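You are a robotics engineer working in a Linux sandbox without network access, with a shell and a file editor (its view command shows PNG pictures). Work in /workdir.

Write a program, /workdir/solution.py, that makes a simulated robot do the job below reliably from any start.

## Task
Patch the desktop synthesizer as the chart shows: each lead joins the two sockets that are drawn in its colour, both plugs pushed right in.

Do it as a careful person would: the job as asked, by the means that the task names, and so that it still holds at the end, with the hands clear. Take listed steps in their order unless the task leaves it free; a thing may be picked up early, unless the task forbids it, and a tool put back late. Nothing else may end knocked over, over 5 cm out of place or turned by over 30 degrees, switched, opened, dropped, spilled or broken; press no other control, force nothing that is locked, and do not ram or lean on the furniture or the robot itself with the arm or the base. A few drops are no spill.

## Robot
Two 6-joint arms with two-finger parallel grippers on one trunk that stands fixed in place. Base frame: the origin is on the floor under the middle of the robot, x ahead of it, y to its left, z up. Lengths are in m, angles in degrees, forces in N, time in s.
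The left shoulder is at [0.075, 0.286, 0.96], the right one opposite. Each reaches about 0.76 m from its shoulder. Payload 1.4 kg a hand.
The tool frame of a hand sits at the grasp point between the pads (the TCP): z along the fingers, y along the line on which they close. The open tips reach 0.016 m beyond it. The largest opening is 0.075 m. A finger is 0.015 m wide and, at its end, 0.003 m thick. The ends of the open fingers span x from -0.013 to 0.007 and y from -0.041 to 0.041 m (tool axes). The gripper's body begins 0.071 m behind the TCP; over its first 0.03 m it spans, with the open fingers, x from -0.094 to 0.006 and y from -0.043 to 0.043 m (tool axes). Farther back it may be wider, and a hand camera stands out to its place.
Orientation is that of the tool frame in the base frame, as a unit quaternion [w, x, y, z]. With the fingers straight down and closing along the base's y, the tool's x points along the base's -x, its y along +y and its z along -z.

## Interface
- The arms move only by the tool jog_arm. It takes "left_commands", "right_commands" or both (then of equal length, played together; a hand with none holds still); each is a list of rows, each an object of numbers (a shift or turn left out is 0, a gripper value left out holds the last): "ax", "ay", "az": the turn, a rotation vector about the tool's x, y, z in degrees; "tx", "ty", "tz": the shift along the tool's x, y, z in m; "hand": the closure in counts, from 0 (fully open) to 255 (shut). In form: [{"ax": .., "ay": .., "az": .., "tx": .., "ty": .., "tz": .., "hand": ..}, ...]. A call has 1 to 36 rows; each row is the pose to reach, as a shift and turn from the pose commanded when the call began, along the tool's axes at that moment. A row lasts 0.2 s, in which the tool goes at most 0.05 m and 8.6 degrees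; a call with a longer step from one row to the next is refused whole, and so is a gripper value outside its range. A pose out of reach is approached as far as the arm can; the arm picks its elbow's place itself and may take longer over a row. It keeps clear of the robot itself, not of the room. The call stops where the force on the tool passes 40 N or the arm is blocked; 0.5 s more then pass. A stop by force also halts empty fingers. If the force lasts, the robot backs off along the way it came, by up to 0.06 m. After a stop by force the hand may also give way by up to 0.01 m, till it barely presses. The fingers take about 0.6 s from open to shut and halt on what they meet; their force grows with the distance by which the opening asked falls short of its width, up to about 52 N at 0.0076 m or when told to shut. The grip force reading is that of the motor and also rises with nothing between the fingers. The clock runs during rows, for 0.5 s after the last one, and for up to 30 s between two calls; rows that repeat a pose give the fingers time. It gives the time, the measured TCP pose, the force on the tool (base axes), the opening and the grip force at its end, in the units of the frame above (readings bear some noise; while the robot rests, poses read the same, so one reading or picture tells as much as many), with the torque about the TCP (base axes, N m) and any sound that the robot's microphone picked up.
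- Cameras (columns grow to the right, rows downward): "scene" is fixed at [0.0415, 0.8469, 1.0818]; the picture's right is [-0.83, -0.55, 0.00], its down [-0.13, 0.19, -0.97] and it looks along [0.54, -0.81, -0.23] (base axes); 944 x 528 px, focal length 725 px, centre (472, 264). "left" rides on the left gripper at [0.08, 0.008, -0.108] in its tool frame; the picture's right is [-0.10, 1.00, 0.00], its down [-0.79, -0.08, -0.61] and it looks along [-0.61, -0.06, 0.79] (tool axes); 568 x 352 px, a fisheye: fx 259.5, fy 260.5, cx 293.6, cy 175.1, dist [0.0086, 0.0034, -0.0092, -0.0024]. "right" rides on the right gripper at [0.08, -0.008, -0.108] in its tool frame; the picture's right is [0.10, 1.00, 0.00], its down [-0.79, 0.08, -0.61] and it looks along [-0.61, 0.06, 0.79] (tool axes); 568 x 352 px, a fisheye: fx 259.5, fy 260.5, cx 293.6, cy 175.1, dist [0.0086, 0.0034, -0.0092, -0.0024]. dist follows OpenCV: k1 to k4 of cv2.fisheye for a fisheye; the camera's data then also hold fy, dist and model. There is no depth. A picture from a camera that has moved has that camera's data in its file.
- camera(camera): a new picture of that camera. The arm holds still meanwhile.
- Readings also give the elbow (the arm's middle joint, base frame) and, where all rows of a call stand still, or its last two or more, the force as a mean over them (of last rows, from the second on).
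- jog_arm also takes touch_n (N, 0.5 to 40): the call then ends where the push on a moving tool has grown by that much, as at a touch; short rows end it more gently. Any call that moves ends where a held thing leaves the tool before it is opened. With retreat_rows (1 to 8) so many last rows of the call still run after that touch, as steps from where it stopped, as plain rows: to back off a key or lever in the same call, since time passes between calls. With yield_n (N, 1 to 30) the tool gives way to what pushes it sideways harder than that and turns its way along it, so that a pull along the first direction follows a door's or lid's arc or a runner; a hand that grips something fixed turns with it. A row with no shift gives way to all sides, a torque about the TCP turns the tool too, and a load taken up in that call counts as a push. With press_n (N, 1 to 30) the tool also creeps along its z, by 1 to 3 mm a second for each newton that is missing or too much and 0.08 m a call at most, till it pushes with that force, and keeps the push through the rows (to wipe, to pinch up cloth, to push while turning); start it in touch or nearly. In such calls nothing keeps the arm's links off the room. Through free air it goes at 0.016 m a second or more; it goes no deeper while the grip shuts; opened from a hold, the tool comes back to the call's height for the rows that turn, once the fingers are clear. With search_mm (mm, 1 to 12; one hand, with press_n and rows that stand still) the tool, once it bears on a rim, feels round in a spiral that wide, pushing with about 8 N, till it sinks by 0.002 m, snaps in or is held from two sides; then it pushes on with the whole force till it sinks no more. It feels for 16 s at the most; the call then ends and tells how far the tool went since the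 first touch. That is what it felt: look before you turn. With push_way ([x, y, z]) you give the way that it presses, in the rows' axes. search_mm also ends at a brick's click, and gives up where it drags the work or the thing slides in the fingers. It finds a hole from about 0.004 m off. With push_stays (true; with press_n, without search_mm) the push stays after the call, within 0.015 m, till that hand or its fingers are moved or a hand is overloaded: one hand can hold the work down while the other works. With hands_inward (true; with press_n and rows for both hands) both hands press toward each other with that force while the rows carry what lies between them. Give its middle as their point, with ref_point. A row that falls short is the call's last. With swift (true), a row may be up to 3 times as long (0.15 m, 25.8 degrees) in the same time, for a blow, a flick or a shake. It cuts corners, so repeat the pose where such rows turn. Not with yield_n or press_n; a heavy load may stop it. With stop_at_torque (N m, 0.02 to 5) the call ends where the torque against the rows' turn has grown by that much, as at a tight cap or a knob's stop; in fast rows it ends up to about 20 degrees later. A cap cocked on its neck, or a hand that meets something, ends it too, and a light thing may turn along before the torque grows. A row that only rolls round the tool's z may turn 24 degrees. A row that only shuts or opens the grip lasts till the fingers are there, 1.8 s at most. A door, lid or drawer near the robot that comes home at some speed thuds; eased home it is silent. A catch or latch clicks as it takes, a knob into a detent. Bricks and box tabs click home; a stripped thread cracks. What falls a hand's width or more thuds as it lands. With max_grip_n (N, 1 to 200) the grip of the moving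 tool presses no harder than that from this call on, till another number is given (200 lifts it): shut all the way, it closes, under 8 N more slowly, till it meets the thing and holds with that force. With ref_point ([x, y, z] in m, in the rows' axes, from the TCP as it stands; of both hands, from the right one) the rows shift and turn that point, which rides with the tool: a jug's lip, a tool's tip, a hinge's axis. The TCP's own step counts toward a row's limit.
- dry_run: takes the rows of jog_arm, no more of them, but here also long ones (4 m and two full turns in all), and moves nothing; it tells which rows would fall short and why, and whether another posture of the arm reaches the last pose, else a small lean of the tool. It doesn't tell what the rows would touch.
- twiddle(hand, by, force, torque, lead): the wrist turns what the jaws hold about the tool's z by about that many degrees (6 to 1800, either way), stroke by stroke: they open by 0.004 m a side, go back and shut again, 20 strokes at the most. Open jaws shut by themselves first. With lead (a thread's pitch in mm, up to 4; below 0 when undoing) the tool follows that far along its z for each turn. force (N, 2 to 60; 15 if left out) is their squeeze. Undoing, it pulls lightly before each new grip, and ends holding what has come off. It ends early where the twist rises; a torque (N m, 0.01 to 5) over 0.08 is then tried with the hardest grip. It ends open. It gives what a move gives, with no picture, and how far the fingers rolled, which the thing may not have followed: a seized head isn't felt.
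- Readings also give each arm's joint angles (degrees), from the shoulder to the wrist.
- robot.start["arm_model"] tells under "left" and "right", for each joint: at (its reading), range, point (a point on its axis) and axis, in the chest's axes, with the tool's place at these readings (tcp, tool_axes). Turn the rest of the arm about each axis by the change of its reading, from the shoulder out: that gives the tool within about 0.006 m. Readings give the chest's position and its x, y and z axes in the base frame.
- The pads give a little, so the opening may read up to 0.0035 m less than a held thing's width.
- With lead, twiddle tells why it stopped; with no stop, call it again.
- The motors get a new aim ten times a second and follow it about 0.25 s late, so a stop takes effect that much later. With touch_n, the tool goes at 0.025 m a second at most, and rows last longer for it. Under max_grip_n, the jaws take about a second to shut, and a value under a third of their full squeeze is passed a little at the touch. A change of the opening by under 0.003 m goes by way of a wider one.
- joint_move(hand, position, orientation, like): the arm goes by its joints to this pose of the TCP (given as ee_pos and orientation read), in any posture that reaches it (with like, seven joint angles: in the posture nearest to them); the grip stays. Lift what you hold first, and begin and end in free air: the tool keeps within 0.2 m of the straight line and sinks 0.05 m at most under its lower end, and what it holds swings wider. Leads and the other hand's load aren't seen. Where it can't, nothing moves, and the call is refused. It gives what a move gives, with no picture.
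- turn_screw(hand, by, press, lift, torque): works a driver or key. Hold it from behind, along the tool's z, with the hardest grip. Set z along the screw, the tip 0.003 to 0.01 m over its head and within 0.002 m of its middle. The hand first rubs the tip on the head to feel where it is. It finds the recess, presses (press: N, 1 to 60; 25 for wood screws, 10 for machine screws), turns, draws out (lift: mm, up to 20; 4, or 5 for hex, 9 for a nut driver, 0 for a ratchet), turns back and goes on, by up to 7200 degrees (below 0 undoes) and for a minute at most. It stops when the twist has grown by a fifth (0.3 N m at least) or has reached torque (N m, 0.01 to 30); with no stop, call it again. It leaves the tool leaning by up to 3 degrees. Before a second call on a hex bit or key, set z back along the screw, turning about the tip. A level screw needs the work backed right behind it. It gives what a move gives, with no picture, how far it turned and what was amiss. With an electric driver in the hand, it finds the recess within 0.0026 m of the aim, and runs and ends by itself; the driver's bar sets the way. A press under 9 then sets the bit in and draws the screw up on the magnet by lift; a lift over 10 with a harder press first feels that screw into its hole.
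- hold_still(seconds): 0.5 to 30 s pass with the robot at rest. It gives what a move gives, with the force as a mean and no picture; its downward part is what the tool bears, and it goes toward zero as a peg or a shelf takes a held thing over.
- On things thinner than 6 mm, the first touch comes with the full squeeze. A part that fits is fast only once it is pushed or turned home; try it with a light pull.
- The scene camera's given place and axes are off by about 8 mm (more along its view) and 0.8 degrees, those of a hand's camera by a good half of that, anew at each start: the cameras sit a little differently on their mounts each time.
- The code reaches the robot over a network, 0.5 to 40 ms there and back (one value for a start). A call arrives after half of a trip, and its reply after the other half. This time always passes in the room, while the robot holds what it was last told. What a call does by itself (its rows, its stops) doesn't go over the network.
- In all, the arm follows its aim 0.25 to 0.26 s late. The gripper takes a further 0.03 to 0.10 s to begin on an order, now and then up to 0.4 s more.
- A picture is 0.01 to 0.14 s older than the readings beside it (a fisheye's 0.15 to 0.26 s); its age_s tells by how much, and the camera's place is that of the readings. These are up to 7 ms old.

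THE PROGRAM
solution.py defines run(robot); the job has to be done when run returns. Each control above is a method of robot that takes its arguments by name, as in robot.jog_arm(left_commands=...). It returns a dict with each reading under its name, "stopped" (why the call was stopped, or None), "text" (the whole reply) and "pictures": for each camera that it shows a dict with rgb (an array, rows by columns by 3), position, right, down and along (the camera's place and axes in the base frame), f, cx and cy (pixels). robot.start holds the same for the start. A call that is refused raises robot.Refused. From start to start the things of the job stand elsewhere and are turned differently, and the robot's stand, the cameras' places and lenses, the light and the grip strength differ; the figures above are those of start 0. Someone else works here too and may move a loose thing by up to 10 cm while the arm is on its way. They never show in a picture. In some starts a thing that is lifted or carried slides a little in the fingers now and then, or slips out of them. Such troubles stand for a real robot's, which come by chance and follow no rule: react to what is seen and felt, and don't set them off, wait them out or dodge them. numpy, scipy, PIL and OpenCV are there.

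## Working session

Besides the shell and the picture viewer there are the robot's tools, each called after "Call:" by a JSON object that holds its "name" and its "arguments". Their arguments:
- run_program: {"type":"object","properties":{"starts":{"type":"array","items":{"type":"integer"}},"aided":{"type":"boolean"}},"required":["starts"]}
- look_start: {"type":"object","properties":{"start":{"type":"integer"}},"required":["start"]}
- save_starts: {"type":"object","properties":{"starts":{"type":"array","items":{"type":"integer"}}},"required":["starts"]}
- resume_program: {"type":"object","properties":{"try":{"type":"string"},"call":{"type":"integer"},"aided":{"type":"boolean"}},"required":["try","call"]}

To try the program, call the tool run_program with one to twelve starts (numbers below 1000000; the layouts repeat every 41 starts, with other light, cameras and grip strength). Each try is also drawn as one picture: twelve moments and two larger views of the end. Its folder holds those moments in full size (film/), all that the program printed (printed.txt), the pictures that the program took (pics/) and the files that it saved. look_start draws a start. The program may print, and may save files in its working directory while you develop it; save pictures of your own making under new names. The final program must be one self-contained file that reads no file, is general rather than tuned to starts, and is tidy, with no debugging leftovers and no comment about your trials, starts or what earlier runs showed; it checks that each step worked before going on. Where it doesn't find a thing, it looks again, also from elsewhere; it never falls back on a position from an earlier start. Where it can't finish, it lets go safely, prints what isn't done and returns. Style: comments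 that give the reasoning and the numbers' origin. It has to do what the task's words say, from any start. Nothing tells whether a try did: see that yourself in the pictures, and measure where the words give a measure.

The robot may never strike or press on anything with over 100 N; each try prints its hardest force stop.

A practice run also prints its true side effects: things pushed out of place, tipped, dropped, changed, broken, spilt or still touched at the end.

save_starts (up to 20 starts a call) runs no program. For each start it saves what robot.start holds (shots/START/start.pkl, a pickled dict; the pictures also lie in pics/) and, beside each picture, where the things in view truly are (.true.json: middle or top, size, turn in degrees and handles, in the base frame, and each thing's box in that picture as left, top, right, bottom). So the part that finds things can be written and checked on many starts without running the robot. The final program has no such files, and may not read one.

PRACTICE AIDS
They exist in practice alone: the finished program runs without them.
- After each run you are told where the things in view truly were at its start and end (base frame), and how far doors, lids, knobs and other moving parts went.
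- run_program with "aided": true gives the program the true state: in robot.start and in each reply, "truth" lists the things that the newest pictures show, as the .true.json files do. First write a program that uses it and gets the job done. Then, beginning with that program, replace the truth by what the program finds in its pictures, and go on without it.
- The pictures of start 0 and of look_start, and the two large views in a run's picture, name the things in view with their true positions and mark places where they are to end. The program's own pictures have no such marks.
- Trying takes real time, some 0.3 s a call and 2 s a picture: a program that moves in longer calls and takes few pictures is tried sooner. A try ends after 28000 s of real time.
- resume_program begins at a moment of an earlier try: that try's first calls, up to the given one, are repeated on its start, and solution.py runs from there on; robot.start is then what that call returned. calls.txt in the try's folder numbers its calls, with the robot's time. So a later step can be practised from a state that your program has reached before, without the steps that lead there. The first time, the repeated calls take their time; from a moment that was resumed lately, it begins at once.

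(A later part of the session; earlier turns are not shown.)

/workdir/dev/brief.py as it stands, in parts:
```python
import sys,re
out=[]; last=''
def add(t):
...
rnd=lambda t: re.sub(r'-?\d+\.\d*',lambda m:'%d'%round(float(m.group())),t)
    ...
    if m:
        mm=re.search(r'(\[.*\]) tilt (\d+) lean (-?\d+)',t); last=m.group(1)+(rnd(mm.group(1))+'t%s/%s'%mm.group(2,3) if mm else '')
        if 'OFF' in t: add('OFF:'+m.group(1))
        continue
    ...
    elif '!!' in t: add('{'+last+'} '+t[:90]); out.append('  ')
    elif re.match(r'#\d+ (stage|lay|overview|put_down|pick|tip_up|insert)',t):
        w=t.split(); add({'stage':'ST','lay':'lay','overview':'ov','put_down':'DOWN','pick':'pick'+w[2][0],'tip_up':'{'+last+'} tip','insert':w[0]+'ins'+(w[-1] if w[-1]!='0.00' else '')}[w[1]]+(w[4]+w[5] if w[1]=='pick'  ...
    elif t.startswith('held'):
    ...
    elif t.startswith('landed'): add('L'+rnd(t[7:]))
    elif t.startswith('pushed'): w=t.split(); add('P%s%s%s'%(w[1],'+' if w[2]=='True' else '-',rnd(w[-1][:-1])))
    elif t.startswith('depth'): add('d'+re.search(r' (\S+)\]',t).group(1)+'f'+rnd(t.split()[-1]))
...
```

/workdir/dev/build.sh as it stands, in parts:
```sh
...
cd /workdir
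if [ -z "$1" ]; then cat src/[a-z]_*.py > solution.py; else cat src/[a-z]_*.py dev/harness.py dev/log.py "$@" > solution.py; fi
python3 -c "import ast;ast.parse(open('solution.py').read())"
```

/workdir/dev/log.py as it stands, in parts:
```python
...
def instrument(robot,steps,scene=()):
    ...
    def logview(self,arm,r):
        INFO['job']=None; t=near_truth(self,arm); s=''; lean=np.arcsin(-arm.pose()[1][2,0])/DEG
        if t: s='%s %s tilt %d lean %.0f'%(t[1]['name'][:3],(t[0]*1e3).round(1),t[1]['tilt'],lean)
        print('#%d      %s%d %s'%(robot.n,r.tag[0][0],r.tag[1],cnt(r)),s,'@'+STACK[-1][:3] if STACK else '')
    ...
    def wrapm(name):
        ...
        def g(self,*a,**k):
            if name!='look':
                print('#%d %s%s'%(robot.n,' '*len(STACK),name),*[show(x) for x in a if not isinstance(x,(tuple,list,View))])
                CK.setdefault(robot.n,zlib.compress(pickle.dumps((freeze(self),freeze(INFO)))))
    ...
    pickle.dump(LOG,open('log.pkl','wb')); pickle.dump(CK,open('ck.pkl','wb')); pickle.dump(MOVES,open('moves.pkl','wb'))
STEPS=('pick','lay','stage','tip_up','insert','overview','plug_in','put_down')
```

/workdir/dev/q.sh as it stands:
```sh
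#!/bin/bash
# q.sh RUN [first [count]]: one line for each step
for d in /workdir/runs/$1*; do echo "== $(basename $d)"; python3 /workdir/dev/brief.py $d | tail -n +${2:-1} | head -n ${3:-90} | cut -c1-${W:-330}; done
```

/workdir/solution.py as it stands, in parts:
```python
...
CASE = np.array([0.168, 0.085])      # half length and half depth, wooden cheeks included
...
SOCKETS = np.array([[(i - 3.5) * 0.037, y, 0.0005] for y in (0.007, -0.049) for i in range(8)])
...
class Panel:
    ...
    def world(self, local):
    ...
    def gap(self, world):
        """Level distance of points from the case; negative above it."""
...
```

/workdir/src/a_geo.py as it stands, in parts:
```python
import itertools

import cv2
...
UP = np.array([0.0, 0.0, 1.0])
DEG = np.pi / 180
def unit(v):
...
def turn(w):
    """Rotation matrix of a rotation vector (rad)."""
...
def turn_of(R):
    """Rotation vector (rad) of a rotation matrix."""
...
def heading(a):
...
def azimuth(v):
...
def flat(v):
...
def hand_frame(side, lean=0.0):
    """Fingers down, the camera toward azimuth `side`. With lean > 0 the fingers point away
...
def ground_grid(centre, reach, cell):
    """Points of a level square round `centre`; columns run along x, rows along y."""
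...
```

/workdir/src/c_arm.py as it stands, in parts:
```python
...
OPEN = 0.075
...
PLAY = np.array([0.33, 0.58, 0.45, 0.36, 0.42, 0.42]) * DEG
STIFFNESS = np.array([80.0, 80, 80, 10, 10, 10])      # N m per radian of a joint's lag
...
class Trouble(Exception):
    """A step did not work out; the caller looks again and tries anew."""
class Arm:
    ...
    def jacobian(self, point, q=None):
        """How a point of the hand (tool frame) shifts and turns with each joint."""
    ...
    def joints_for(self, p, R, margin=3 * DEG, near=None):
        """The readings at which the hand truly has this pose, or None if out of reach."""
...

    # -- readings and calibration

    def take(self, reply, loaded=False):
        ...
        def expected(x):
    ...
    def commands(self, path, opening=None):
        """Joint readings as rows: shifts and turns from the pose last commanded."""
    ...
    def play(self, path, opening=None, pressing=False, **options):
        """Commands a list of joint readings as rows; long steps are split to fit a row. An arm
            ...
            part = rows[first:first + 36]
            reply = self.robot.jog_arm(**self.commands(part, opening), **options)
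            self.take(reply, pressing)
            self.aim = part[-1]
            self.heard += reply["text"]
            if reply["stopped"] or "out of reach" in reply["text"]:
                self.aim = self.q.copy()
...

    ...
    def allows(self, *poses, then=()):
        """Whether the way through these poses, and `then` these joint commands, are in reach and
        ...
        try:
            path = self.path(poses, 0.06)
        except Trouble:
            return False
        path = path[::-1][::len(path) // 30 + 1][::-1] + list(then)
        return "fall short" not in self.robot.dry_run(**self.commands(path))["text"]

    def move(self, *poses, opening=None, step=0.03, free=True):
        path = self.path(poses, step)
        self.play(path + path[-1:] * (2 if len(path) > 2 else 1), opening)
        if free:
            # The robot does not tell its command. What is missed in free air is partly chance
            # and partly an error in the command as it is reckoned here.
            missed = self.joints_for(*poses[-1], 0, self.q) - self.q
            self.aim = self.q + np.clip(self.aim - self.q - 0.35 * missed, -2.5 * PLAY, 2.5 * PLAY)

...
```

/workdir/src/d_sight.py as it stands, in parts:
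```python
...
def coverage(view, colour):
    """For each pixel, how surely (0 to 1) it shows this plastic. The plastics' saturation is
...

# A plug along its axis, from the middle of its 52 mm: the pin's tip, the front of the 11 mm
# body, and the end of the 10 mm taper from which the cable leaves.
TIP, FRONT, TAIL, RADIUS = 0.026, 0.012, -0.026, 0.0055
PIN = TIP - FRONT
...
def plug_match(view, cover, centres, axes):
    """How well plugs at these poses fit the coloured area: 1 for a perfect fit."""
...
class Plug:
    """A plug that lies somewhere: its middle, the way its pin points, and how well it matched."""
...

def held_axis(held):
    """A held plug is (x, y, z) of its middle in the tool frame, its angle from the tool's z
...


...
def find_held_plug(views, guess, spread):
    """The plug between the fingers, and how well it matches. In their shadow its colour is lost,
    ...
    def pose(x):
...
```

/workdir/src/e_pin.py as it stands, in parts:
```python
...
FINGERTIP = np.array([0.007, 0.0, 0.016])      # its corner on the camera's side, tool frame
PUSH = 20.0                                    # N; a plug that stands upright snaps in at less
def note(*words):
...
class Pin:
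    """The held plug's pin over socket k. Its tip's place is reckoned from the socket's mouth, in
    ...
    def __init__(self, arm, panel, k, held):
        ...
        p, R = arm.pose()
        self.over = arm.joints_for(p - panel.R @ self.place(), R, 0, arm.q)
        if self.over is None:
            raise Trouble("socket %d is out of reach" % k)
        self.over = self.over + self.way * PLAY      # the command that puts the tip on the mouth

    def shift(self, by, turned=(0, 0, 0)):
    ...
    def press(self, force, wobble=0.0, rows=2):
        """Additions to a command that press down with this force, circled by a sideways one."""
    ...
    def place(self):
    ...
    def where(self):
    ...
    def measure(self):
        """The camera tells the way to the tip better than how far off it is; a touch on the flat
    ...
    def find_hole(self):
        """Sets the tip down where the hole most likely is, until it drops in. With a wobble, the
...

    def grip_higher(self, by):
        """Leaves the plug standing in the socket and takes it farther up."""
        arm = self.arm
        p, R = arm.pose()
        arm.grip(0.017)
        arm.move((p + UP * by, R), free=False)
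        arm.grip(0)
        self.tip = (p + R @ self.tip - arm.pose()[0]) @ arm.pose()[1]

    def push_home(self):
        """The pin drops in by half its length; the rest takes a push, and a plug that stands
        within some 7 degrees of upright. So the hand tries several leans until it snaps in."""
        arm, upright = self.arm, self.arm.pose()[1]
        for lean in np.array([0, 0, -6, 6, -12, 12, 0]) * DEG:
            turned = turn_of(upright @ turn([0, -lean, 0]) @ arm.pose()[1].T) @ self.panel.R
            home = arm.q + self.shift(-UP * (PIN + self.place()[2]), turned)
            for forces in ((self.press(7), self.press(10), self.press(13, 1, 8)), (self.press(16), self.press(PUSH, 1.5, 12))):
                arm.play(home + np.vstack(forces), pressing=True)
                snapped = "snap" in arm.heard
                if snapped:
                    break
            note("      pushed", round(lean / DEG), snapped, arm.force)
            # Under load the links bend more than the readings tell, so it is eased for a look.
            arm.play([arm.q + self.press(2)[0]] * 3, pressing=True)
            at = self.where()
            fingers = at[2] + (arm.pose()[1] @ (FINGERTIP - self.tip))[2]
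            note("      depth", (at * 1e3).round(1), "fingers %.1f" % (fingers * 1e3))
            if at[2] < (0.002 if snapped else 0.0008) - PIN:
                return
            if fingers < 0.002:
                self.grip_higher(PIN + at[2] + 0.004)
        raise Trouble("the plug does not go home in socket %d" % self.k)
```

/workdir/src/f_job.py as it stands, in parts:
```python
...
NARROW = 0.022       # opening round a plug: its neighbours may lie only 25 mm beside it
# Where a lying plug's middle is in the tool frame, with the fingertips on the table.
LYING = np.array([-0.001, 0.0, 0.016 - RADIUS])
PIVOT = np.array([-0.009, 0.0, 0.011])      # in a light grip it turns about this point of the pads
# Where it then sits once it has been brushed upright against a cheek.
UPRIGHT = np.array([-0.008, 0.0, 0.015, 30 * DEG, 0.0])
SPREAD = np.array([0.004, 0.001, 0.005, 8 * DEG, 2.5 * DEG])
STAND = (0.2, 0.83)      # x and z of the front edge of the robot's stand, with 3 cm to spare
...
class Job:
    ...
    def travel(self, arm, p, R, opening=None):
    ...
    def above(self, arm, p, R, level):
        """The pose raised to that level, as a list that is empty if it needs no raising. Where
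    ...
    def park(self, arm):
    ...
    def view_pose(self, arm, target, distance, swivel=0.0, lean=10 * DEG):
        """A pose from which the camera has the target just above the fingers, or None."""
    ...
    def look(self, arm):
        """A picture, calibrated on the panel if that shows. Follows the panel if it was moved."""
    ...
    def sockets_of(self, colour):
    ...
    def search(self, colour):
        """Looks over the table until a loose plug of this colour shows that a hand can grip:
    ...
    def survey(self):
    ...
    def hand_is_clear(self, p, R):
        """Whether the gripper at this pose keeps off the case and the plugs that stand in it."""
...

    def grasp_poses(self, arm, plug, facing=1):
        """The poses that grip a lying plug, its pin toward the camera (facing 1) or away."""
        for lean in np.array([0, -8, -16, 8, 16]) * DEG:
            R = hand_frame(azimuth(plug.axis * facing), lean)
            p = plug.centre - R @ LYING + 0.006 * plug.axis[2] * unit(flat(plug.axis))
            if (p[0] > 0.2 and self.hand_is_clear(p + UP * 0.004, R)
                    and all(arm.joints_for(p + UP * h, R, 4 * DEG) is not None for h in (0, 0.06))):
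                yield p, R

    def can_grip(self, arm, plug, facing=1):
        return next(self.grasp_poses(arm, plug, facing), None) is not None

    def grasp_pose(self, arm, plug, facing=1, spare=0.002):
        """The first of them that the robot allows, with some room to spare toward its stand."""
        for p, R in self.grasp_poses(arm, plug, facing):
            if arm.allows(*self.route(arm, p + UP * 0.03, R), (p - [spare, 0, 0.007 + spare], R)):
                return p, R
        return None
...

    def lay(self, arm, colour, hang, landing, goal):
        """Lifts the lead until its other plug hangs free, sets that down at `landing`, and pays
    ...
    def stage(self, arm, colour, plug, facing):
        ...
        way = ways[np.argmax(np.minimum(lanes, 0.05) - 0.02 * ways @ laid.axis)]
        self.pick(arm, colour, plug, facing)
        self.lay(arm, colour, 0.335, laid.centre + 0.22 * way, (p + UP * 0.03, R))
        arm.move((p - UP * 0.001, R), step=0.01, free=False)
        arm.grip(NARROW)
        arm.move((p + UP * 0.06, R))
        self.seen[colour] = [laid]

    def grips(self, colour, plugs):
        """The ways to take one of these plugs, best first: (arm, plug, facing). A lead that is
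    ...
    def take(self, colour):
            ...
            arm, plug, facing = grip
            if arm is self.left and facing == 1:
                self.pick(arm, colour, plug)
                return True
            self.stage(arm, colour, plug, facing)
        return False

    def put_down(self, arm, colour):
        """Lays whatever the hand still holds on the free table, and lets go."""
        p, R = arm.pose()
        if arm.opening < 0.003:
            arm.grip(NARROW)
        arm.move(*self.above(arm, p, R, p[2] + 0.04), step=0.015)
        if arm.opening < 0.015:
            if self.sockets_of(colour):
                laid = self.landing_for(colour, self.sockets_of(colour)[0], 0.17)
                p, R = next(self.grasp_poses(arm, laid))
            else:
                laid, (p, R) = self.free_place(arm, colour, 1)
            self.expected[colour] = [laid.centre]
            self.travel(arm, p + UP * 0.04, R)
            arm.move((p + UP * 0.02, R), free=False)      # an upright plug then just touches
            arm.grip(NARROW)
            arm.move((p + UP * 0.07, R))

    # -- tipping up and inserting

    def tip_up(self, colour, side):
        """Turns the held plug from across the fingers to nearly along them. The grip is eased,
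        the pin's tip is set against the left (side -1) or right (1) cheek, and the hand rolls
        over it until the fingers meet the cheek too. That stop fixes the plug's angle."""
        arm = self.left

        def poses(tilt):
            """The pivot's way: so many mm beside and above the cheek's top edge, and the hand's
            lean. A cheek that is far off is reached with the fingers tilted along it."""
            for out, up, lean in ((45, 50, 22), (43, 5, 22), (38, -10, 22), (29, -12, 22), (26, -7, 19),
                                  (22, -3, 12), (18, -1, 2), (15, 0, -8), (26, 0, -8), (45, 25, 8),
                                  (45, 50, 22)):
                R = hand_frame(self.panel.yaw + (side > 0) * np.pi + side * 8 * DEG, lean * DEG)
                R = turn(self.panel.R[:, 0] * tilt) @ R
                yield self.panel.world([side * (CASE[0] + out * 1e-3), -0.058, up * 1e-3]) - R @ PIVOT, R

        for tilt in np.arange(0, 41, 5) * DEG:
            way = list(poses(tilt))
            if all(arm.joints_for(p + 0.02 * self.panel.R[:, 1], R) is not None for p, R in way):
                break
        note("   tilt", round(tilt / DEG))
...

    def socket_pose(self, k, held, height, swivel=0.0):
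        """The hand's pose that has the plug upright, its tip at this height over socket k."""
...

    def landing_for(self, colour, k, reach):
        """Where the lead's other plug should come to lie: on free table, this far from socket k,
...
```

```bash
cd /workdir; cp -r src tmp/src_039; python3 - <<'EOF'
import re
p='src/e_pin.py'; s=open(p).read()
i=s.index("    def grip_higher(")
s=s[:i]+'''    def grip_higher(self, by):
        """Leaves the plug standing in the socket and takes it farther up."""
        arm = self.arm
        p, R = arm.pose()
        arm.grip(0.017)
        arm.move((p + UP * by, R), free=False)
        arm.grip(0)
        self.tip = (p + R @ self.tip - arm.pose()[0]) @ arm.pose()[1]

    def push_home(self):
        """The pin drops in by half its length; the rest takes a push. A firm grip would cock the
        plug in the socket, so the hand begins with one that lets it turn upright, and only then
        tries other leans. Returns whether it snapped in."""
        arm, upright = self.arm, self.arm.pose()[1]
        for grip, lean in ((GRIP0, 0), (GRIP0, 0), (25, 0), (25, -6), (25, 6), (200, 0)):
            arm.grip(0, grip)
            turned = turn_of(upright @ turn([0, -lean * DEG, 0]) @ arm.pose()[1].T) @ self.panel.R
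            home = arm.q + self.shift(-UP * max(PIN + self.place()[2], 0), turned)
            for forces in ((self.press(7), self.press(10), self.press(13, 1, 8)),
                           (self.press(16), self.press(PUSH, 1.5, 12))):
                arm.play(home + np.vstack(forces), pressing=True)
                if "snap" in arm.heard:
                    note("      pushed", grip, lean, True, arm.force)
                    return True
            note("      pushed", grip, lean, False, arm.force)
            # Under load the links bend more than the readings tell, so it is eased for a look.
            arm.play([arm.q + self.press(2)[0]] * 3, pressing=True)
            at = self.where()
            fingers = at[2] + (arm.pose()[1] @ (FINGERTIP - self.tip))[2]
            note("      depth", (at * 1e3).round(1), "fingers %.1f" % (fingers * 1e3))
            if fingers < 0.003:
                self.grip_higher(0.009)
        return False

    def is_fast(self):
        """A light pull, about half of what frees a plug that has snapped in."""
        arm, rest = self.arm, self.arm.q.copy()
        arm.play(rest + np.vstack([self.press(8), self.press(3, 0, 3)]), pressing=True)
        low, rest = self.where()[2], arm.q.copy()
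        arm.play(rest + np.vstack([self.press(f) for f in (0, -4, -8, -11, -11)]), pressing=True)
        rise = self.where()[2] - low
        note("      pulled %.1f %.1f %.0f" % (low * 1e3, rise * 1e3, arm.force[2]))
        if rise > 0.0007:
            return False
        arm.play(rest + np.vstack([self.press(f) for f in (-5, 0, 5, 9, 4, 0)]), pressing=True)
        return True

    def draw_out(self):
        """Pulls harder by small steps, for the soft arm leaps up as the plug comes free."""
        arm, rest, low = self.arm, self.arm.q.copy(), self.place()[2]
        arm.grip(0)
        for force in range(6, 31, 3):
            if self.place()[2] > max(low + 0.004, -0.004):
                break
            arm.play(rest + self.press(-force, 0.7, 8), pressing=True)
            note("      draw", force, "%.1f" % (self.place()[2] * 1e3))
        else:
            raise Trouble("the plug does not come out of socket %d" % self.k)
        arm.play([arm.q + self.shift(UP * 0.015)] * 3)
GRIP0 = 12
'''
open(p,'w').write(s)

p='src/f_job.py'; s=open(p).read()
s=s.replace('''# Where a lying plug's middle is in the tool frame, with the fingertips on the table.
LYING = np.array([-0.001, 0.0, 0.016 - RADIUS])
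PIVOT = np.array([-0.009, 0.0, 0.011])      # in a light grip it turns about this point of the pads
# Where it then sits once it has been brushed upright against a cheek.
UPRIGHT = np.array([-0.008, 0.0, 0.015, 30 * DEG, 0.0])
''','''PIVOT = np.array([-0.007, 0.0, 0.009])      # in a light grip a plug turns about this point of the pads
# Where it then sits once it has been brushed upright against a cheek.
UPRIGHT = np.array([-0.002, 0.0, 0.021, 27 * DEG, 0.0])
''')
i=s.index("    def grasp_poses("); j=s.index("    def can_grip(")
s=s[:i]+'''    def grasp_poses(self, arm, plug, facing=1):
        """The poses that grip a lying plug, its pin toward the camera (facing 1) or away, with the
        fingertips on the table. The pads take the very end of the body, which then stays between
        them when the plug is tipped up."""
        rear, dip = plug.centre + REAR * plug.axis, -plug.axis[2]
        ground = plug.centre[2] - RADIUS - max(FRONT * dip, TIP * dip - 0.004)
        x = -0.006 if facing > 0 else 0.012
        for lean in np.array([0, -8, 8, -16, 16, 24]) * DEG:
            R = hand_frame(azimuth(plug.axis * facing), lean)
            lowest = FINGERTIP - [0.015 * (lean <= 0), 0, 0]
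            z = lowest[2] + (rear[2] - ground - R[2, 0] * (x - lowest[0])) / R[2, 2]
            p = rear - R @ [x, 0, z]
            if (p[0] > 0.2 and self.hand_is_clear(p + UP * 0.004, R)
                    and all(arm.joints_for(p + UP * h, R, 4 * DEG) is not None for h in (0, 0.06))):
                yield p, R

'''+s[j:]
open(p,'w').write(s)
p='src/d_sight.py'; s=open(p).read()
s=s.replace('''# A plug along its axis, from the middle of its 52 mm: the pin's tip, the front of the 11 mm
# body, and the end of the 10 mm taper from which the cable leaves.
TIP, FRONT, TAIL, RADIUS = 0.026, 0.012, -0.026, 0.0055''','''# A plug along its axis, from the middle of its 52 mm: the pin's tip, and the front and rear of
# the 11 mm body. Behind that, a taper of 10 mm leads to the cable.
TIP, FRONT, REAR, RADIUS = 0.026, 0.012, -0.016, 0.0055''')
open(p,'w').write(s)
EOF
grep -n "TAIL\|LYING" src/*.py; W=260 dev/q.sh 039
```

```text
== 039_start2
 ov
#22 purple 0 ST pickr[0.356-0.244]/-178 lay pickl[0.420.075]/180 {l8[-2 -1 19]t68/-0} tip {l12[-3 2 10]t17/23} h[-5 0 13]20 s.25 lay #80ins {l14[-3 0 10]t6/20} h[-5 0 12]18 s.50 T-3.1 L[0 -1 -7] P0+13 d-13.1f2
#100 purple 8 ov pickl[0.3910.307]/-172 {l24[-2 -1 18]t63/0} tip {l28[-9 -1 13]t11/22} h[-10 0 13]33 s.49 #133ins {l30[-10 0 12]t1/33} h[-10 0 13]34 s.52 T-0.9 L[0 0 -4] P0+12 d-13.7f0
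#153 red 1 pickl[0.355-0.003]/160 {l39[-5 5 21]t90/0} tip {l43[-10 1 14]t18/23} h[-10 0 13]34 s.40 lay #188ins {l45[-10 0 14]t0/35} h[-10 0 13]34 s.52 T-0.8 L[0 -1 -7] P0+12 d-13.5f0
#208 red 10 ov pickl[0.4970.506]/170 {l55[-1 0 21]t90/0} tip {l59[-10 -1 16]t12/22} h[-10 0 15]33 s.47 #241ins {l61[-10 0 14]t1/33} h[-10 0 14]34 s.47 T-0.6 L[0 0 -5] P0+11 d-13.8f1
#261 green 4 ST pickr[0.356-0.195]/-179 lay pickl[0.4350.06]/180 {l70[-1 2 26]t90/1} tip {l74[-7 1 16]t14/23} h[-7 0 16]26 s.33 lay #320ins {l76[-7 -1 16]t2/26} h[-7 0 17]25 s.50 T-1.6 L[0 -1 -7] P0+12 d-13.6f6
#340 green 11 ov pickl[0.3990.189]/160 {l86[-2 -1 18]t68/-0} tip {l90[-9 1 17]t18/22} h[-9 0 16]32 s.31 #373ins {l91[-17 -2 22]t9/32} #375 !! insert: the left hand does not hold the green plug
   DOWN
#377 green 11 ov ov ov ov ov ov DOWN
#390 green 11 ov ov ov ov ov ov DOWN
#403 green 11 ov ov ov ov ov ov DOWN
#416 green 11 ov ov ov ov ov ov DOWN
#429 green 11 ov ov ov ov ov ov DOWN
#442 yellow 5 ST pickr[0.352-0.219]/-176 lay pickl[0.480.]/180 {l124[2 1 20]t90/16} tip {l128[-8 1 16]t16/23} h[-9 0 16]31 s.32 lay #500ins {l130[-9 0 16]t1/32} h[-9 0 15]32 s.45 T-0.7 L[0 -1 -7] P0+12 d-13.5f3
#520 yellow 14 ov pickl[0.3920.165]/150 {l140[-3 0 21]t72/0} tip <#547 the held thing left the tool> {l142[0 1 7]t50/23} #548 !! tip_up: the left hand does not hold the yellow plug
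   DOWN
#550 yellow 14 ov ov ov ov ov DOWN
#561 yellow 14 ov ov ov ov ov DOWN
#572 yellow 14 ov ov ov ov ov DOWN
#583 yellow 14 ov ov ov ov ov DOWN
#594 yellow 14 ov ov ov ov ov DOWN
#605 blue 6 ST pickr[0.355-0.171]/-179 lay pickl[0.4350.015]/180 {l170[0 0 19]t90/0} tip <#654 the held thing left the tool> {l172[1 1 10]t69/23} #655 !! tip_up: the left hand does not hold the blue plug
   DOWN
#657 blue 6 ov pickl[0.4740.075]/51 {l176[1 2 18]t90/-0} tip {l180[-9 1 14]t17/23} h[-9 0 13]32 s.37 lay #694ins {l182[-9 0 13]t0/33} h[-9 -1 13]31 s.44 T-0.8 L[1 0 -7] P0+19 d-12.6f2
#715 blue 13 ov pickl[0.3830.158]/-161 {l192[-3 -1 20]t73/-0} tip {l196[-8 0 12]t16/23} h[-9 0 13]31 s.40 #748ins {l198[-8 1 12]t1/32} h[-9 0 14]31 s.45 T-1.8 L[0 0 -6] P0+13 d-13.7f0 <#765 left hand out of reach, : row 1 (row 1: the arm can't take that p>
  calls 769
== 039_start5
 ov
#18 purple 0 ST pickr[0.271-0.258]/-179 lay pickl[0.270.075]/180 {l7[-1 -1 20]t90/0} tip {l11[-8 -1 16]t8/22} h[-10 0 18]30 s.50 lay #78ins {l13[-11 0 18]t2/31} h[-9 0 17]31 s.54 T-0.9 L[0 -1 -6] P0+21 d-13.6f4
#99 purple 8 ov pickl[0.3280.462]/165 {l23[1 5 16]t67/-0} tip {l27[-11 -3 16]t13/22} h[-9 0 14]34 s.42 #132ins {l29[-11 1 15]t1/33} h[-10 0 14]35 s.56 T-0.5 L[0 0 -4] P0+12 d-13.5f1
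#152 red 1 pickl[0.28-0.086]/-163 {l38[1 4 22]t90/0} tip {l42[-7 0 16]t6/22} h[-8 0 16]28 s.51 lay #188ins {l44[-9 1 15]t1/28} h[-8 0 15]30 s.54 T-0.5 L[0 -1 -6] P0+12 d-13.5f4
#208 red 10 ov pickl[0.2950.394]/179 {l54[-1 3 20]t68/0} tip {l58[-11 -2 16]t14/21} h[-9 0 13]33 s.43 #241ins {l60[-11 0 15]t1/33} h[-10 0 15]35 s.60 T-0.7 L[0 1 -3] P0+10 d-13.6f1
#261 green 4 ST pickr[0.27-0.208]/-179 lay pickl[0.270.075]/180 {l69[-1 2 21]t80/0} tip {l73[-5 -2 14]t2/22} h[-7 0 16]26 s.46 lay #322ins {l75[-7 0 14]t2/26} h[-7 0 15]24 s.48 T-1.1 L[-1 0 -6] P0+19 d-13.5f5
#343 green 11 ov pickl[0.2640.333]/159 {l85[-2 1 19]t73/0} tip <#371 the held thing left the tool> {l87[1 -1 7]t52/22} #372 !! tip_up: the left hand does not hold the green plug
   DOWN
#374 green 11 ov pickl[0.3080.088]/158 {l91[2 1 22]t57/0} tip <#400 the held thing left the tool> {l93[5 0 10]t50/22} #402 !! tip_up: the left hand does not hold the green plug
   DOWN
#404 green 11 ov pickl[0.3080.078]/156 {l97[1 0 20]t68/0} tip <#430 the held thing left the tool> {l99[3 0 8]t54/22} #432 !! tip_up: the left hand does not hold the green plug
   DOWN
#434 green 11 ov pickl[0.320.084]/146 {l103[2 1 20]t63/0} tip <#460 the held thing left the tool> {l105[4 -1 8]t55/22} #462 !! tip_up: the left hand does not hold the green plug
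   DOWN
#464 green 11 ov pickl[0.3080.091]/148 {l109[-4 0 21]t65/-0} tip <#490 the held thing left the tool> {l111[-1 2 8]t52/21} #492 !! tip_up: the left hand does not hold the green plug
   DOWN
#494 green 11 ov pickl[0.3250.07]/155 {l116[-1 -1 23]t59/0} tip <#523 the held thing left the tool> {l118[2 2 12]t51/22} #525 !! tip_up: the left hand does not hold the green plug
   DOWN
#527 yellow 5 ST pickr[0.27-0.233]/-177 lay pickl[0.270.015]/180 {l121[-6 -1 26]t75/0} tip {l125[-7 2 11]t1/22} h[-6 0 11]24 s.51 lay <#587 left hand out of reach, : row 9 (row 9: the arm would meet the ro> {l125[-7 2 11]t1/22} #587 !! lay: the left arm was st
   DOWN
#592 yellow 5 ov pickl[0.257-0.042]/153 {l129[-5 2 21]t90/-8} tip {l133[-9 1 18]t8/22} h[-9 -1 18]30 s.48 lay <#639 left hand out of reach, : row 7 (row 7: the arm would meet the ro> {l133[-9 1 18]t8/22} #639 !! lay: the left arm was stopped: out of reach
   DOWN
#644 yellow 5 ov pickl[0.2610.035]/110 {l138[5 2 25]t88/1} tip <#679 the held thing left the tool> {l140[0 2 10]t66/22} #680 !! tip_up: the left hand does not hold the yellow plug
   DOWN
#682 yellow 5 ov <#683 heard: thud, thud> ov ov ov ov ov ov ov ov DOWN
#703 yellow 5 ov ov ov ov ov ov ov ov ov DOWN
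#724 yellow 5 ov ov ov ov ov ov ov ov ov DOWN
#745 blue 6 ST pickr[0.241-0.17]/-170 lay pickl[0.2850.015]/180 {l158[-2 0 19]t90/0} tip {l162[-10 2 16]t9/22} h[-9 0 15]30 s.48 lay #812ins {l164[-9 0 16]t1/30} h[-9 0 16]32 s.48 T-1. L[0 -1 -4] P0+9 d-13.6f3
#832 blue 13 ov pickl[0.3070.014]/-167 {l174[-2 -1 21]t90/0} tip {l178[-9 2 16]t8/22} h[-9 0 16]30 s.51 #867ins-0.35 {l180[-9 0 15]t1/30} h[-10 0 17]31 s.33 T-2. L[-1 0 -4] P0+9 d-13.1f3
  calls 888
```

```bash
cd /workdir; ls runs/039_start2 runs/039_start2/film; ls runs/039_start2/pics | grep scene | grep png | tail -3; cat dev/sh.py
```

```text
runs/039_start2:
calls.txt
ck.pkl
film
film.png
log.pkl
moves.pkl
pics
printed.txt
solution.py

runs/039_start2/film:
00_0s.png
01_46s.png
02_108s.png
03_156s.png
04_214s.png
05_318s.png
06_430s.png
07_627s.png
08_733s.png
09_857s.png
10_1015s.png
11_1084s.png
565_scene.png
766_scene.png
820_scene.png
import sys; from u import *
# usage: sh.py run cam ncols scale [x0 y0 x1 y1] [first last]
run,cam,n,k=sys.argv[1],sys.argv[2],int(sys.argv[3]),float(sys.argv[4])
d=glob.glob('/workdir/runs/%s*'%run)[0]
fs=[f for f in sorted(glob.glob(d+'/pics/*.png'),key=lambda f:int(os.path.basename(f).split('_')[0])) if any(c in os.path.basename(f) for c in cam.split(','))]
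a=list(map(int,sys.argv[5:]))
if len(a) in (2,6): fs=[f for f in fs if a[-2]<=int(os.path.basename(f).split('_')[0])<=a[-1]]
ims=[]
for f in fs:
    im=cv2.imread(f)
    if len(a)>=4: im=im[a[1]:a[3],a[0]:a[2]]
    im=(255*(im/255.)**.8).astype(np.uint8)
    im=cv2.resize(im,None,fx=k,fy=k,interpolation=cv2.INTER_CUBIC if k>1 else cv2.INTER_AREA)
    cv2.putText(im,os.path.basename(f)[:-4],(4,16),0,.55,(0,255,255),1); ims.append(im)
sheet(ims,n,'/workdir/tmp/a.png'); print(len(ims))
```

View /workdir/runs/039_start2/pics/820_scene.png

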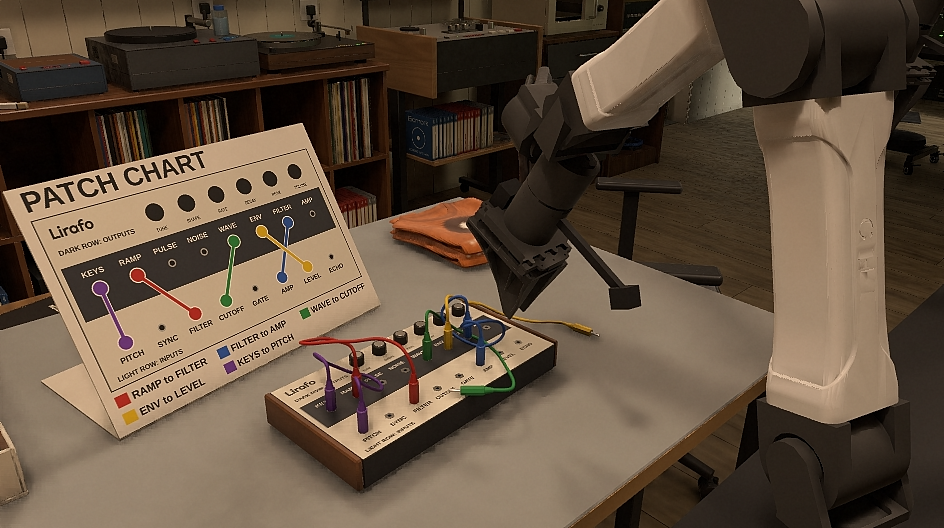

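```bash
cd /workdir; python3 - <<'EOF'
p='src/f_job.py'; s=open(p).read()
i=s.index("    def lay(self"); j=s.index("    def grips(self")
s=s[:i]+'''    def lay(self, arm, colour, hang, landings, goal):
        """Lifts the lead until its other plug hangs free, sets that down at the first of the
        landings that the robot allows, and pays the cable out on the way to the goal pose.
        `hang` is how far the lead reaches below the hand."""
        table = self.panel.table
        rise = self.above(arm, *arm.pose(), table + hang + 0.05)
        for landing in itertools.islice(landings, 25):
            over = np.r_[landing[:2], table] + unit(flat(goal[1][:, 0])) * 0.05
            between = np.r_[(0.45 * over + 0.55 * goal[0])[:2], goal[0][2]]
            top = self.above(arm, over, goal[1], table + hang + 0.05)
            down = (self.above(arm, over, goal[1], table + hang - 0.005)
                    + self.above(arm, between, goal[1], table + 0.6 * hang) + [goal])
            if top and arm.allows(*rise, *top, *down):
                break
        else:
            raise Trouble("no way to lay the %s lead" % colour)
        self.expected[colour] = [landing]
        arm.move(*rise, step=0.02)
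        arm.move(*top, step=0.015)
        self.check_hold(arm, colour)
        self.robot.hold_still(seconds=2)
        arm.move(*down, step=0.015)
        self.check_hold(arm, colour)

    def free_place(self, arm, colour, facing):
        """Where this arm can lay a plug so that the left hand can take it: (plug, pose)."""
        room = self.map.room(self.panel, colour)
        spots = self.map.points[::3, ::3].reshape(-1, 3)
        near = self.panel.world([CASE[0] + 0.09, -0.1, 0])
        worth = np.minimum(room(spots), 0.07) - 0.12 * np.linalg.norm(flat(spots - near), axis=1)
        for spot, way in itertools.product(spots[np.argsort(-worth)[:300]], (180, 105, -105)):
            laid = Plug(spot + UP * RADIUS, heading(way * DEG), 1)
            pose = next(self.grasp_poses(arm, laid, facing), None)
            if pose and spot[0] > 0.27 and self.can_grip(self.left, laid):
                return laid, pose
        raise Trouble("no free place for the %s lead" % colour)

    def lay_loose(self, arm, colour, facing, drop):
        """Lays the held lead out on the free table, and lets go of its plug `drop` above that."""
        laid, (p, R) = self.free_place(arm, colour, facing)
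        ways = np.array([heading(azimuth(-laid.axis) + a) for a in np.arange(-70, 71, 10) * DEG])
        room = self.map.room(self.panel, colour)
        lanes = room(laid.centre + ways[:, None] * np.linspace(0.08, 0.24, 5)[:, None]).min(1)
        ways = ways[np.argsort(0.02 * ways @ laid.axis - np.minimum(lanes, 0.05))]
        self.lay(arm, colour, 0.335, laid.centre + 0.22 * ways, (p + UP * 0.035, R))
        arm.move((p + UP * drop, R), step=0.01, free=False)
        arm.grip(NARROW)
        arm.move((p + UP * 0.07, R))
        self.seen[colour], self.expected[colour] = [laid], [laid.centre]

'''+s[j:]
s=s.replace('''            if arm is self.left and facing == 1:
                self.pick(arm, colour, plug)
                return True
            self.stage(arm, colour, plug, facing)
''','''            self.pick(arm, colour, plug, facing)
            if arm is self.left and facing == 1:
                return True
            self.lay_loose(arm, colour, facing, -0.001)
''')
i=s.index("    def put_down(self"); j=s.index("    def socket_pose(self")
s=s[:i]+'''    def put_down(self, arm, colour):
        """Lays whatever the hand still holds on the free table, and lets go. The plug may stand
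        upright in the fingers, so they stop 25 mm higher than for one that lies."""
        if arm.opening < 0.003:
            arm.grip(NARROW)
        p, R = arm.pose()
        arm.move(*self.above(arm, p, R, p[2] + 0.04), step=0.015)
        if arm.opening > 0.015:
            return
        if not self.sockets_of(colour):
            return self.lay_loose(arm, colour, 1, 0.025)
        for laid in self.landings(colour, self.sockets_of(colour)[0], 0.2):
            pose = self.grasp_pose(arm, laid)
            if pose:
                self.expected[colour] = [laid.centre]
                self.travel(arm, pose[0] + UP * 0.05, pose[1])
                arm.move((pose[0] + UP * 0.025, pose[1]), free=False)
                arm.grip(NARROW)
                arm.move((pose[0] + UP * 0.08, pose[1]))
                return

    # -- tipping up and inserting

    def tip_up(self, colour, side):
        """Turns the held plug from across the fingers to nearly along them. The grip is eased,
        the pin's tip is set against the left (side -1) or right (1) cheek, and the hand rolls
        over it until the fingers meet the cheek too. That stop fixes the plug's angle."""
        arm, panel = self.left, self.panel

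        def poses(tilt):
            """The pivot's way: so many mm beside and above the cheek's top edge, and the hand's
            lean. A cheek that is far off is reached with the fingers tilted along it."""
            for out, up, lean in ((52, 50, 22), (52, 5, 22), (46, -10, 22), (34, -12, 22), (28, -8, 20),
                                  (21, -6, 14), (15, -7, 6), (13, -8, -1), (26, 0, 5), (45, 25, 12),
                                  (45, 50, 22)):
                R = hand_frame(panel.yaw + (side > 0) * np.pi + side * 8 * DEG, lean * DEG)
                R = turn(panel.R[:, 0] * tilt) @ R
                yield panel.world([side * (CASE[0] + out * 1e-3), -0.058, up * 1e-3]) - R @ PIVOT, R

        for tilt in np.arange(0, 41, 5) * DEG:
            way = list(poses(tilt))
            if all(arm.joints_for(p + 0.02 * panel.R[:, 1], R) is not None for p, R in way):
                break
        note("   tilt", round(tilt / DEG))
        self.travel(arm, *way[0])
        self.look(arm)
        self.check_hold(arm, colour)
        if self.panel is not panel:
            return self.tip_up(colour, side)
        self.expected[colour] = [way[0][0]]
        arm.move(way[1])
        self.look(arm)
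        arm.move(way[2])
        arm.grip(0, 5)
        # The turn takes 3 N across the pin; twice that keeps its tip from sliding up the cheek.
        J = arm.jacobian(FINGERTIP)
        push, down = np.array([panel.R[:, 0] * -side, -UP]) @ J[:3] / STIFFNESS
        lift, sag = np.linalg.solve(J, np.r_[UP, 0, 0, 0]), 0.0
        for (p, R), forces in zip(way[3:8], ((2, 0), (4, 0), (5.5, 0), (7, 2), (7, 4))):
            goal = arm.reach(p, R) + np.dot(forces, [push, down]) + sag * lift
            arm.play([*np.linspace(arm.aim, goal, 4)[1:], goal], pressing=True)
            now = arm.pose()
            sag += 0.8 * (p + R @ PIVOT - now[0] - now[1] @ PIVOT)[2]
        arm.grip(0)
        self.check_hold(arm, colour)
        views = []
        for poses in (way[8:10], way[10:]):
            arm.move(*poses, step=0.015)
            views.append(self.look(arm))
        held, match = find_held_plug(views, UPRIGHT, SPREAD)
        if match < 0.22 or held[3] > 46 * DEG:
            raise Trouble("the %s plug has not turned upright" % colour)
        return held

'''+s[j:]
i=s.index("    def landing_for(self")
s=s[:i]+'''    def landings(self, colour, k, reach):
        """Where the lead's other plug may come to lie, best first: on free table, this far from
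        socket k, with no standing plug in the cable's way, and pointing so that the left hand can
        take it."""
        room, socket = self.map.room(self.panel, colour), self.panel.world(SOCKETS[k])
        others = self.panel.world(SOCKETS[[j for j in self.seated if j != k]])
        places = []
        for a in np.arange(-190, 11, 6) * DEG:
            way = heading(self.panel.yaw + a)
            centre = np.r_[(socket + way * reach)[:2], self.panel.table + RADIUS]
            lane = socket + way * np.linspace(0.03, 0.12, 10)[:, None]
            clear = np.linalg.norm(flat(lane[:, None] - others), axis=-1).min(initial=0.05)
            places.append(Plug(centre, way, min(room(centre[None])[0], self.panel.gap(centre) - 0.04, 0.08) + 0.6 * clear))
        for laid in sorted(places, key=lambda plug: -plug.score):
            if all(self.can_grip(self.left, Plug(laid.centre, turn(UP * d) @ laid.axis, 1))
                   for d in np.array([0, -20, 20]) * DEG):
                yield laid

    def insert(self, colour, k, held, swivel):
        """Seats the held plug. One that gives way to a light pull is drawn out and set in anew."""
        arm = self.left
        self.expected[colour] = self.expected[colour][-1:] + [self.panel.world(SOCKETS[k])]
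        for _ in range(4):
            panel, views = self.panel, []
            for height in (0.055, 0.03):
                self.travel(arm, *self.socket_pose(k, held, height, swivel))
                views.append(self.look(arm))
                self.check_hold(arm, colour)
            if self.panel is not panel:
                swivel = self.swivel_for(k, held)
                continue
            # It may have slid in the fingers on the way.
            held, match = find_held_plug(views, held, SPREAD * [0.8, 1, 0.8, 0.3, 1])
            if match < 0.27:
                raise Trouble("the %s plug has turned in the fingers" % colour)
            arm.move(self.socket_pose(k, held, 0.025, swivel))
            pin = Pin(arm, panel, k, held)
            pin.measure()
            pin.find_hole()
            if pin.push_home() and pin.is_fast():
                self.seated[k] = colour
                return self.back_off()
            pin.draw_out()
            held = np.r_[pin.tip - TIP * held_axis(held), held[3:]]
        raise Trouble("the %s plug does not hold in socket %d" % (colour, k))

    def back_off(self):
        """Lets go of a seated plug and draws the fingers back, away from its cable."""
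        arm = self.left
        arm.play([arm.q] * 2, pressing=True)
        arm.grip(NARROW)
        p, R = arm.pose()
        arm.move((p - R[:, 2] * 0.03 + UP * 0.015, R), (p - R[:, 2] * 0.06 + UP * 0.05, R), step=0.015, free=False)
        self.look(arm)

    def unplug(self, k):
        """Takes a standing plug out again; returns how it then sits in the fingers."""
        arm, colour = self.left, self.seated[k]
        swivel = self.swivel_for(k, UPRIGHT)
        for back, up in ((0.06, 0.05), (0.03, 0.012), (0.012, 0), (0, 0)):
            p, R = self.socket_pose(k, UPRIGHT, -PIN, swivel)
            self.travel(arm, p - R[:, 2] * back + UP * up, R, opening=NARROW)
            self.look(arm)
        arm.grip(0)
        self.check_hold(arm, colour)
        self.look(arm)
        p, R = arm.pose()
        x, _, z = (self.panel.world(SOCKETS[k] + UP * FRONT) - p) @ R
        held = np.array([x, 0, z, np.arctan2(-R[2, 0], -R[2, 2]), 0])
        Pin(arm, self.panel, k, held).draw_out()
        del self.seated[k]
        return held

    def plug_in(self, colour):
        """Seats one more plug of this lead. The socket nearer to a cheek comes first, since the
        second plug has to reach that cheek. If it lies where no hand can take it, the first one
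        comes out again and the lead is laid anew."""
        fixed = self.sockets_of(colour)
        k = max((k for k in self.chart[colour] if k not in fixed), key=lambda k: (abs(SOCKETS[k][0]), -k))
        if self.take(colour):
            held = self.tip_up(colour, np.sign(SOCKETS[fixed[0]][0]) if fixed else 1)
        elif fixed:
            k = fixed.pop()
            held = self.unplug(k)
        else:
            raise Trouble("no %s plug found that can be gripped" % colour)
        swivel = self.swivel_for(k, held)
        if not fixed:
            landings = (laid.centre for laid in self.landings(colour, k, 0.21))
            self.lay(self.left, colour, 0.25, landings, self.socket_pose(k, held, 0.055, swivel))
        self.insert(colour, k, held, swivel)

    def patch(self, colour):
        """Works on one lead until both its plugs are seated, or for eight attempts."""
        for _ in range(8):
            if len(self.sockets_of(colour)) == 2:
                return
            try:
                self.plug_in(colour)
            except Trouble:
                self.empty_hands(colour)

    def empty_hands(self, colour):
        for arm in (self.left, self.right):
            if arm not in self.parked:
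                with contextlib.suppress(Trouble):
                    self.put_down(arm, colour)
                arm.grip(max(arm.opening, NARROW))
        self.seen[colour] = []

    def inspect(self):
        """Looks along the panel from three sides, and forgets the plugs that stand there no more."""
        arm, best = self.left, dict.fromkeys(self.seated, 0.0)
        for x, swivel in ((-0.08, -20), (0.0, 0), (0.08, 20)):
            pose = self.view_pose(arm, self.panel.world([x, -0.02, 0.01]), 0.25, swivel * DEG, 25 * DEG)
            if pose is None:
                continue
            self.travel(arm, *pose, opening=OPEN)
            view = self.look(arm)
            for k, colour in self.seated.items():
                best[k] = max(best[k], stands_in(view, self.panel, k, colour))
        note("   inspect", {k: round(v, 2) for k, v in best.items()})
        self.seated = {k: colour for k, colour in self.seated.items() if best[k] > 0.3}

    def run(self):
        self.survey()
        for _ in range(3):
            for colour in sorted(self.chart, key=self.chart.get):
                self.patch(colour)
            self.inspect()
            if len(self.seated) == 2 * len(self.chart):
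                break
        self.park(self.left)
'''
open(p,'w').write(s)

p='src/a_geo.py'; s=open(p).read()
s=s.replace("import itertools\n","import contextlib\nimport itertools\n")
open(p,'w').write(s)

p='src/d_sight.py'; s=open(p).read()
s=s.replace('''def held_axis(held):''','''def stands_in(view, panel, k, colour):
    """How well the view shows a plug of this colour upright in socket k: 1 for a perfect fit."""
    centres = panel.world(ground_grid(SOCKETS[k] + UP * FRONT, 0.002, 0.001).reshape(-1, 3))
    return float(plug_match(view, coverage(view, colour), centres, 0 * centres - UP).max())


def held_axis(held):''')
open(p,'w').write(s)

p='src/c_arm.py'; s=open(p).read()
s=s.replace('''    # -- readings and calibration
''','''    def reach(self, p, R):
        """The same for a pose close to the present one, which has to be in reach."""
        q = self.joints_for(p, R, 0, self.q)
        if q is None:
            raise Trouble("the %s arm cannot reach %s" % (self.name, np.round(p, 3)))
        return q

    # -- readings and calibration
''')
s=s.replace("missed = self.joints_for(*poses[-1], 0, self.q) - self.q","missed = self.reach(*poses[-1]) - self.q")
s=s.replace('''            reply = self.robot.jog_arm(**self.commands(part, opening), **options)
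''','''            try:
                reply = self.robot.jog_arm(**self.commands(part, opening), **options)
            except self.robot.Refused as why:
                raise Trouble("a move of the %s arm was refused: %s" % (self.name, why)) from None
''')
s=s.replace('''        try:
            path = self.path(poses, 0.06)
        except Trouble:
            return False
        path = path[::-1][::len(path) // 30 + 1][::-1] + list(then)
        return "fall short" not in self.robot.dry_run(**self.commands(path))["text"]
''','''        try:
            path = self.path(poses, 0.06)
            path = path[::-1][::len(path) // 30 + 1][::-1] + list(then)
            return "fall short" not in self.robot.dry_run(**self.commands(path))["text"]
        except (Trouble, self.robot.Refused):
            return False
''')
s=s.replace('''    def move(self, *poses, opening=None, step=0.03, free=True):
''','''    def move(self, *poses, opening=None, step=0.03, free=True):
        if not poses:
            return
''')
open(p,'w').write(s)
p='src/e_pin.py'; s=open(p).read()
s=s.replace('''        self.over = arm.joints_for(p - panel.R @ self.place(), R, 0, arm.q)
        if self.over is None:
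            raise Trouble("socket %d is out of reach" % k)
        self.over = self.over + self.way * PLAY      # the command that puts the tip on the mouth
''','''        # The command that puts the tip on the socket's mouth.
        self.over = arm.reach(p - panel.R @ self.place(), R) + self.way * PLAY
''')
open(p,'w').write(s)

p='dev/log.py'; s=open(p).read()
s=s.replace("STEPS=('pick','lay','stage','tip_up','insert','overview','plug_in','put_down')","STEPS=('pick','lay','lay_loose','tip_up','insert','overview','plug_in','put_down','unplug','inspect')")
s=s.replace("s='%s %s tilt %d lean %.0f'%(t[1]['name'][:3],(t[0]*1e3).round(1),t[1]['tilt'],lean)","s='%s %s tilt %d lean %.0f z %.0f'%(t[1]['name'][:3],(t[0]*1e3).round(1),t[1]['tilt'],lean,t[1]['centre'][2]*1e3)")
s=s.replace("not isinstance(x,(tuple,list,View))","not isinstance(x,(tuple,list,View)) and not hasattr(x,'send') and np.ndim(x)<2")
open(p,'w').write(s)
p='dev/brief.py'; s=open(p).read()
s=s.replace('''last=m.group(1)+(rnd(mm.group(1))+'t%s/%s'%mm.group(2,3) if mm else '')''','''last=m.group(1)+(rnd(mm.group(1))+'t%s/%s'%mm.group(2,3) if mm else '')
        mz=re.search(r'tilt (\\d+) lean -?\\d+ z (\\d+)',t); lz='%st%s'%(mz.group(2),mz.group(1)) if mz else '?' ''')
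s=s.replace("(stage|lay|overview|put_down|pick|tip_up|insert)","(lay_loose|lay|overview|put_down|pick|tip_up|insert|unplug|inspect)")
s=s.replace("'stage':'ST',","'lay_loose':'ST','unplug':'UNPLUG','inspect':'INSPECT',")
s=s.replace("w=t.split(); add({","w=t.split()+['']*4; add({").replace("w[0]+'ins'+(w[-1] if w[-1]!='0.00' else '')","w[0]+'ins'+w[3]+('@'+w[4] if w[4]!='0.00' else '')").replace("'pick'+w[2][0]","'pick'+w[2][:1]")
s=s.replace('''add('P%s%s%s'%(w[1],'+' if w[2]=='True' else '-',rnd(w[-1][:-1])))''','''add('P%s/%s%s%s'%(w[1],w[2],'+' if w[3]=='True' else '-',rnd(w[-1][:-1])))
    elif t.startswith('pulled'): w=t.split(); add('pull%s,%s,%s(%s)'%(*w[1:4],lz))
    elif t.startswith('draw'): w=t.split(); add('D%s:%s'%(w[1],rnd(w[2])))''')
s=s.replace("out=[]; last=''","out=[]; last=lz=''")
open(p,'w').write(s)
EOF
dev/build.sh dev/full.py; python3 -m pyflakes solution.py 2>/dev/null | head
```

```text
(no output)
```

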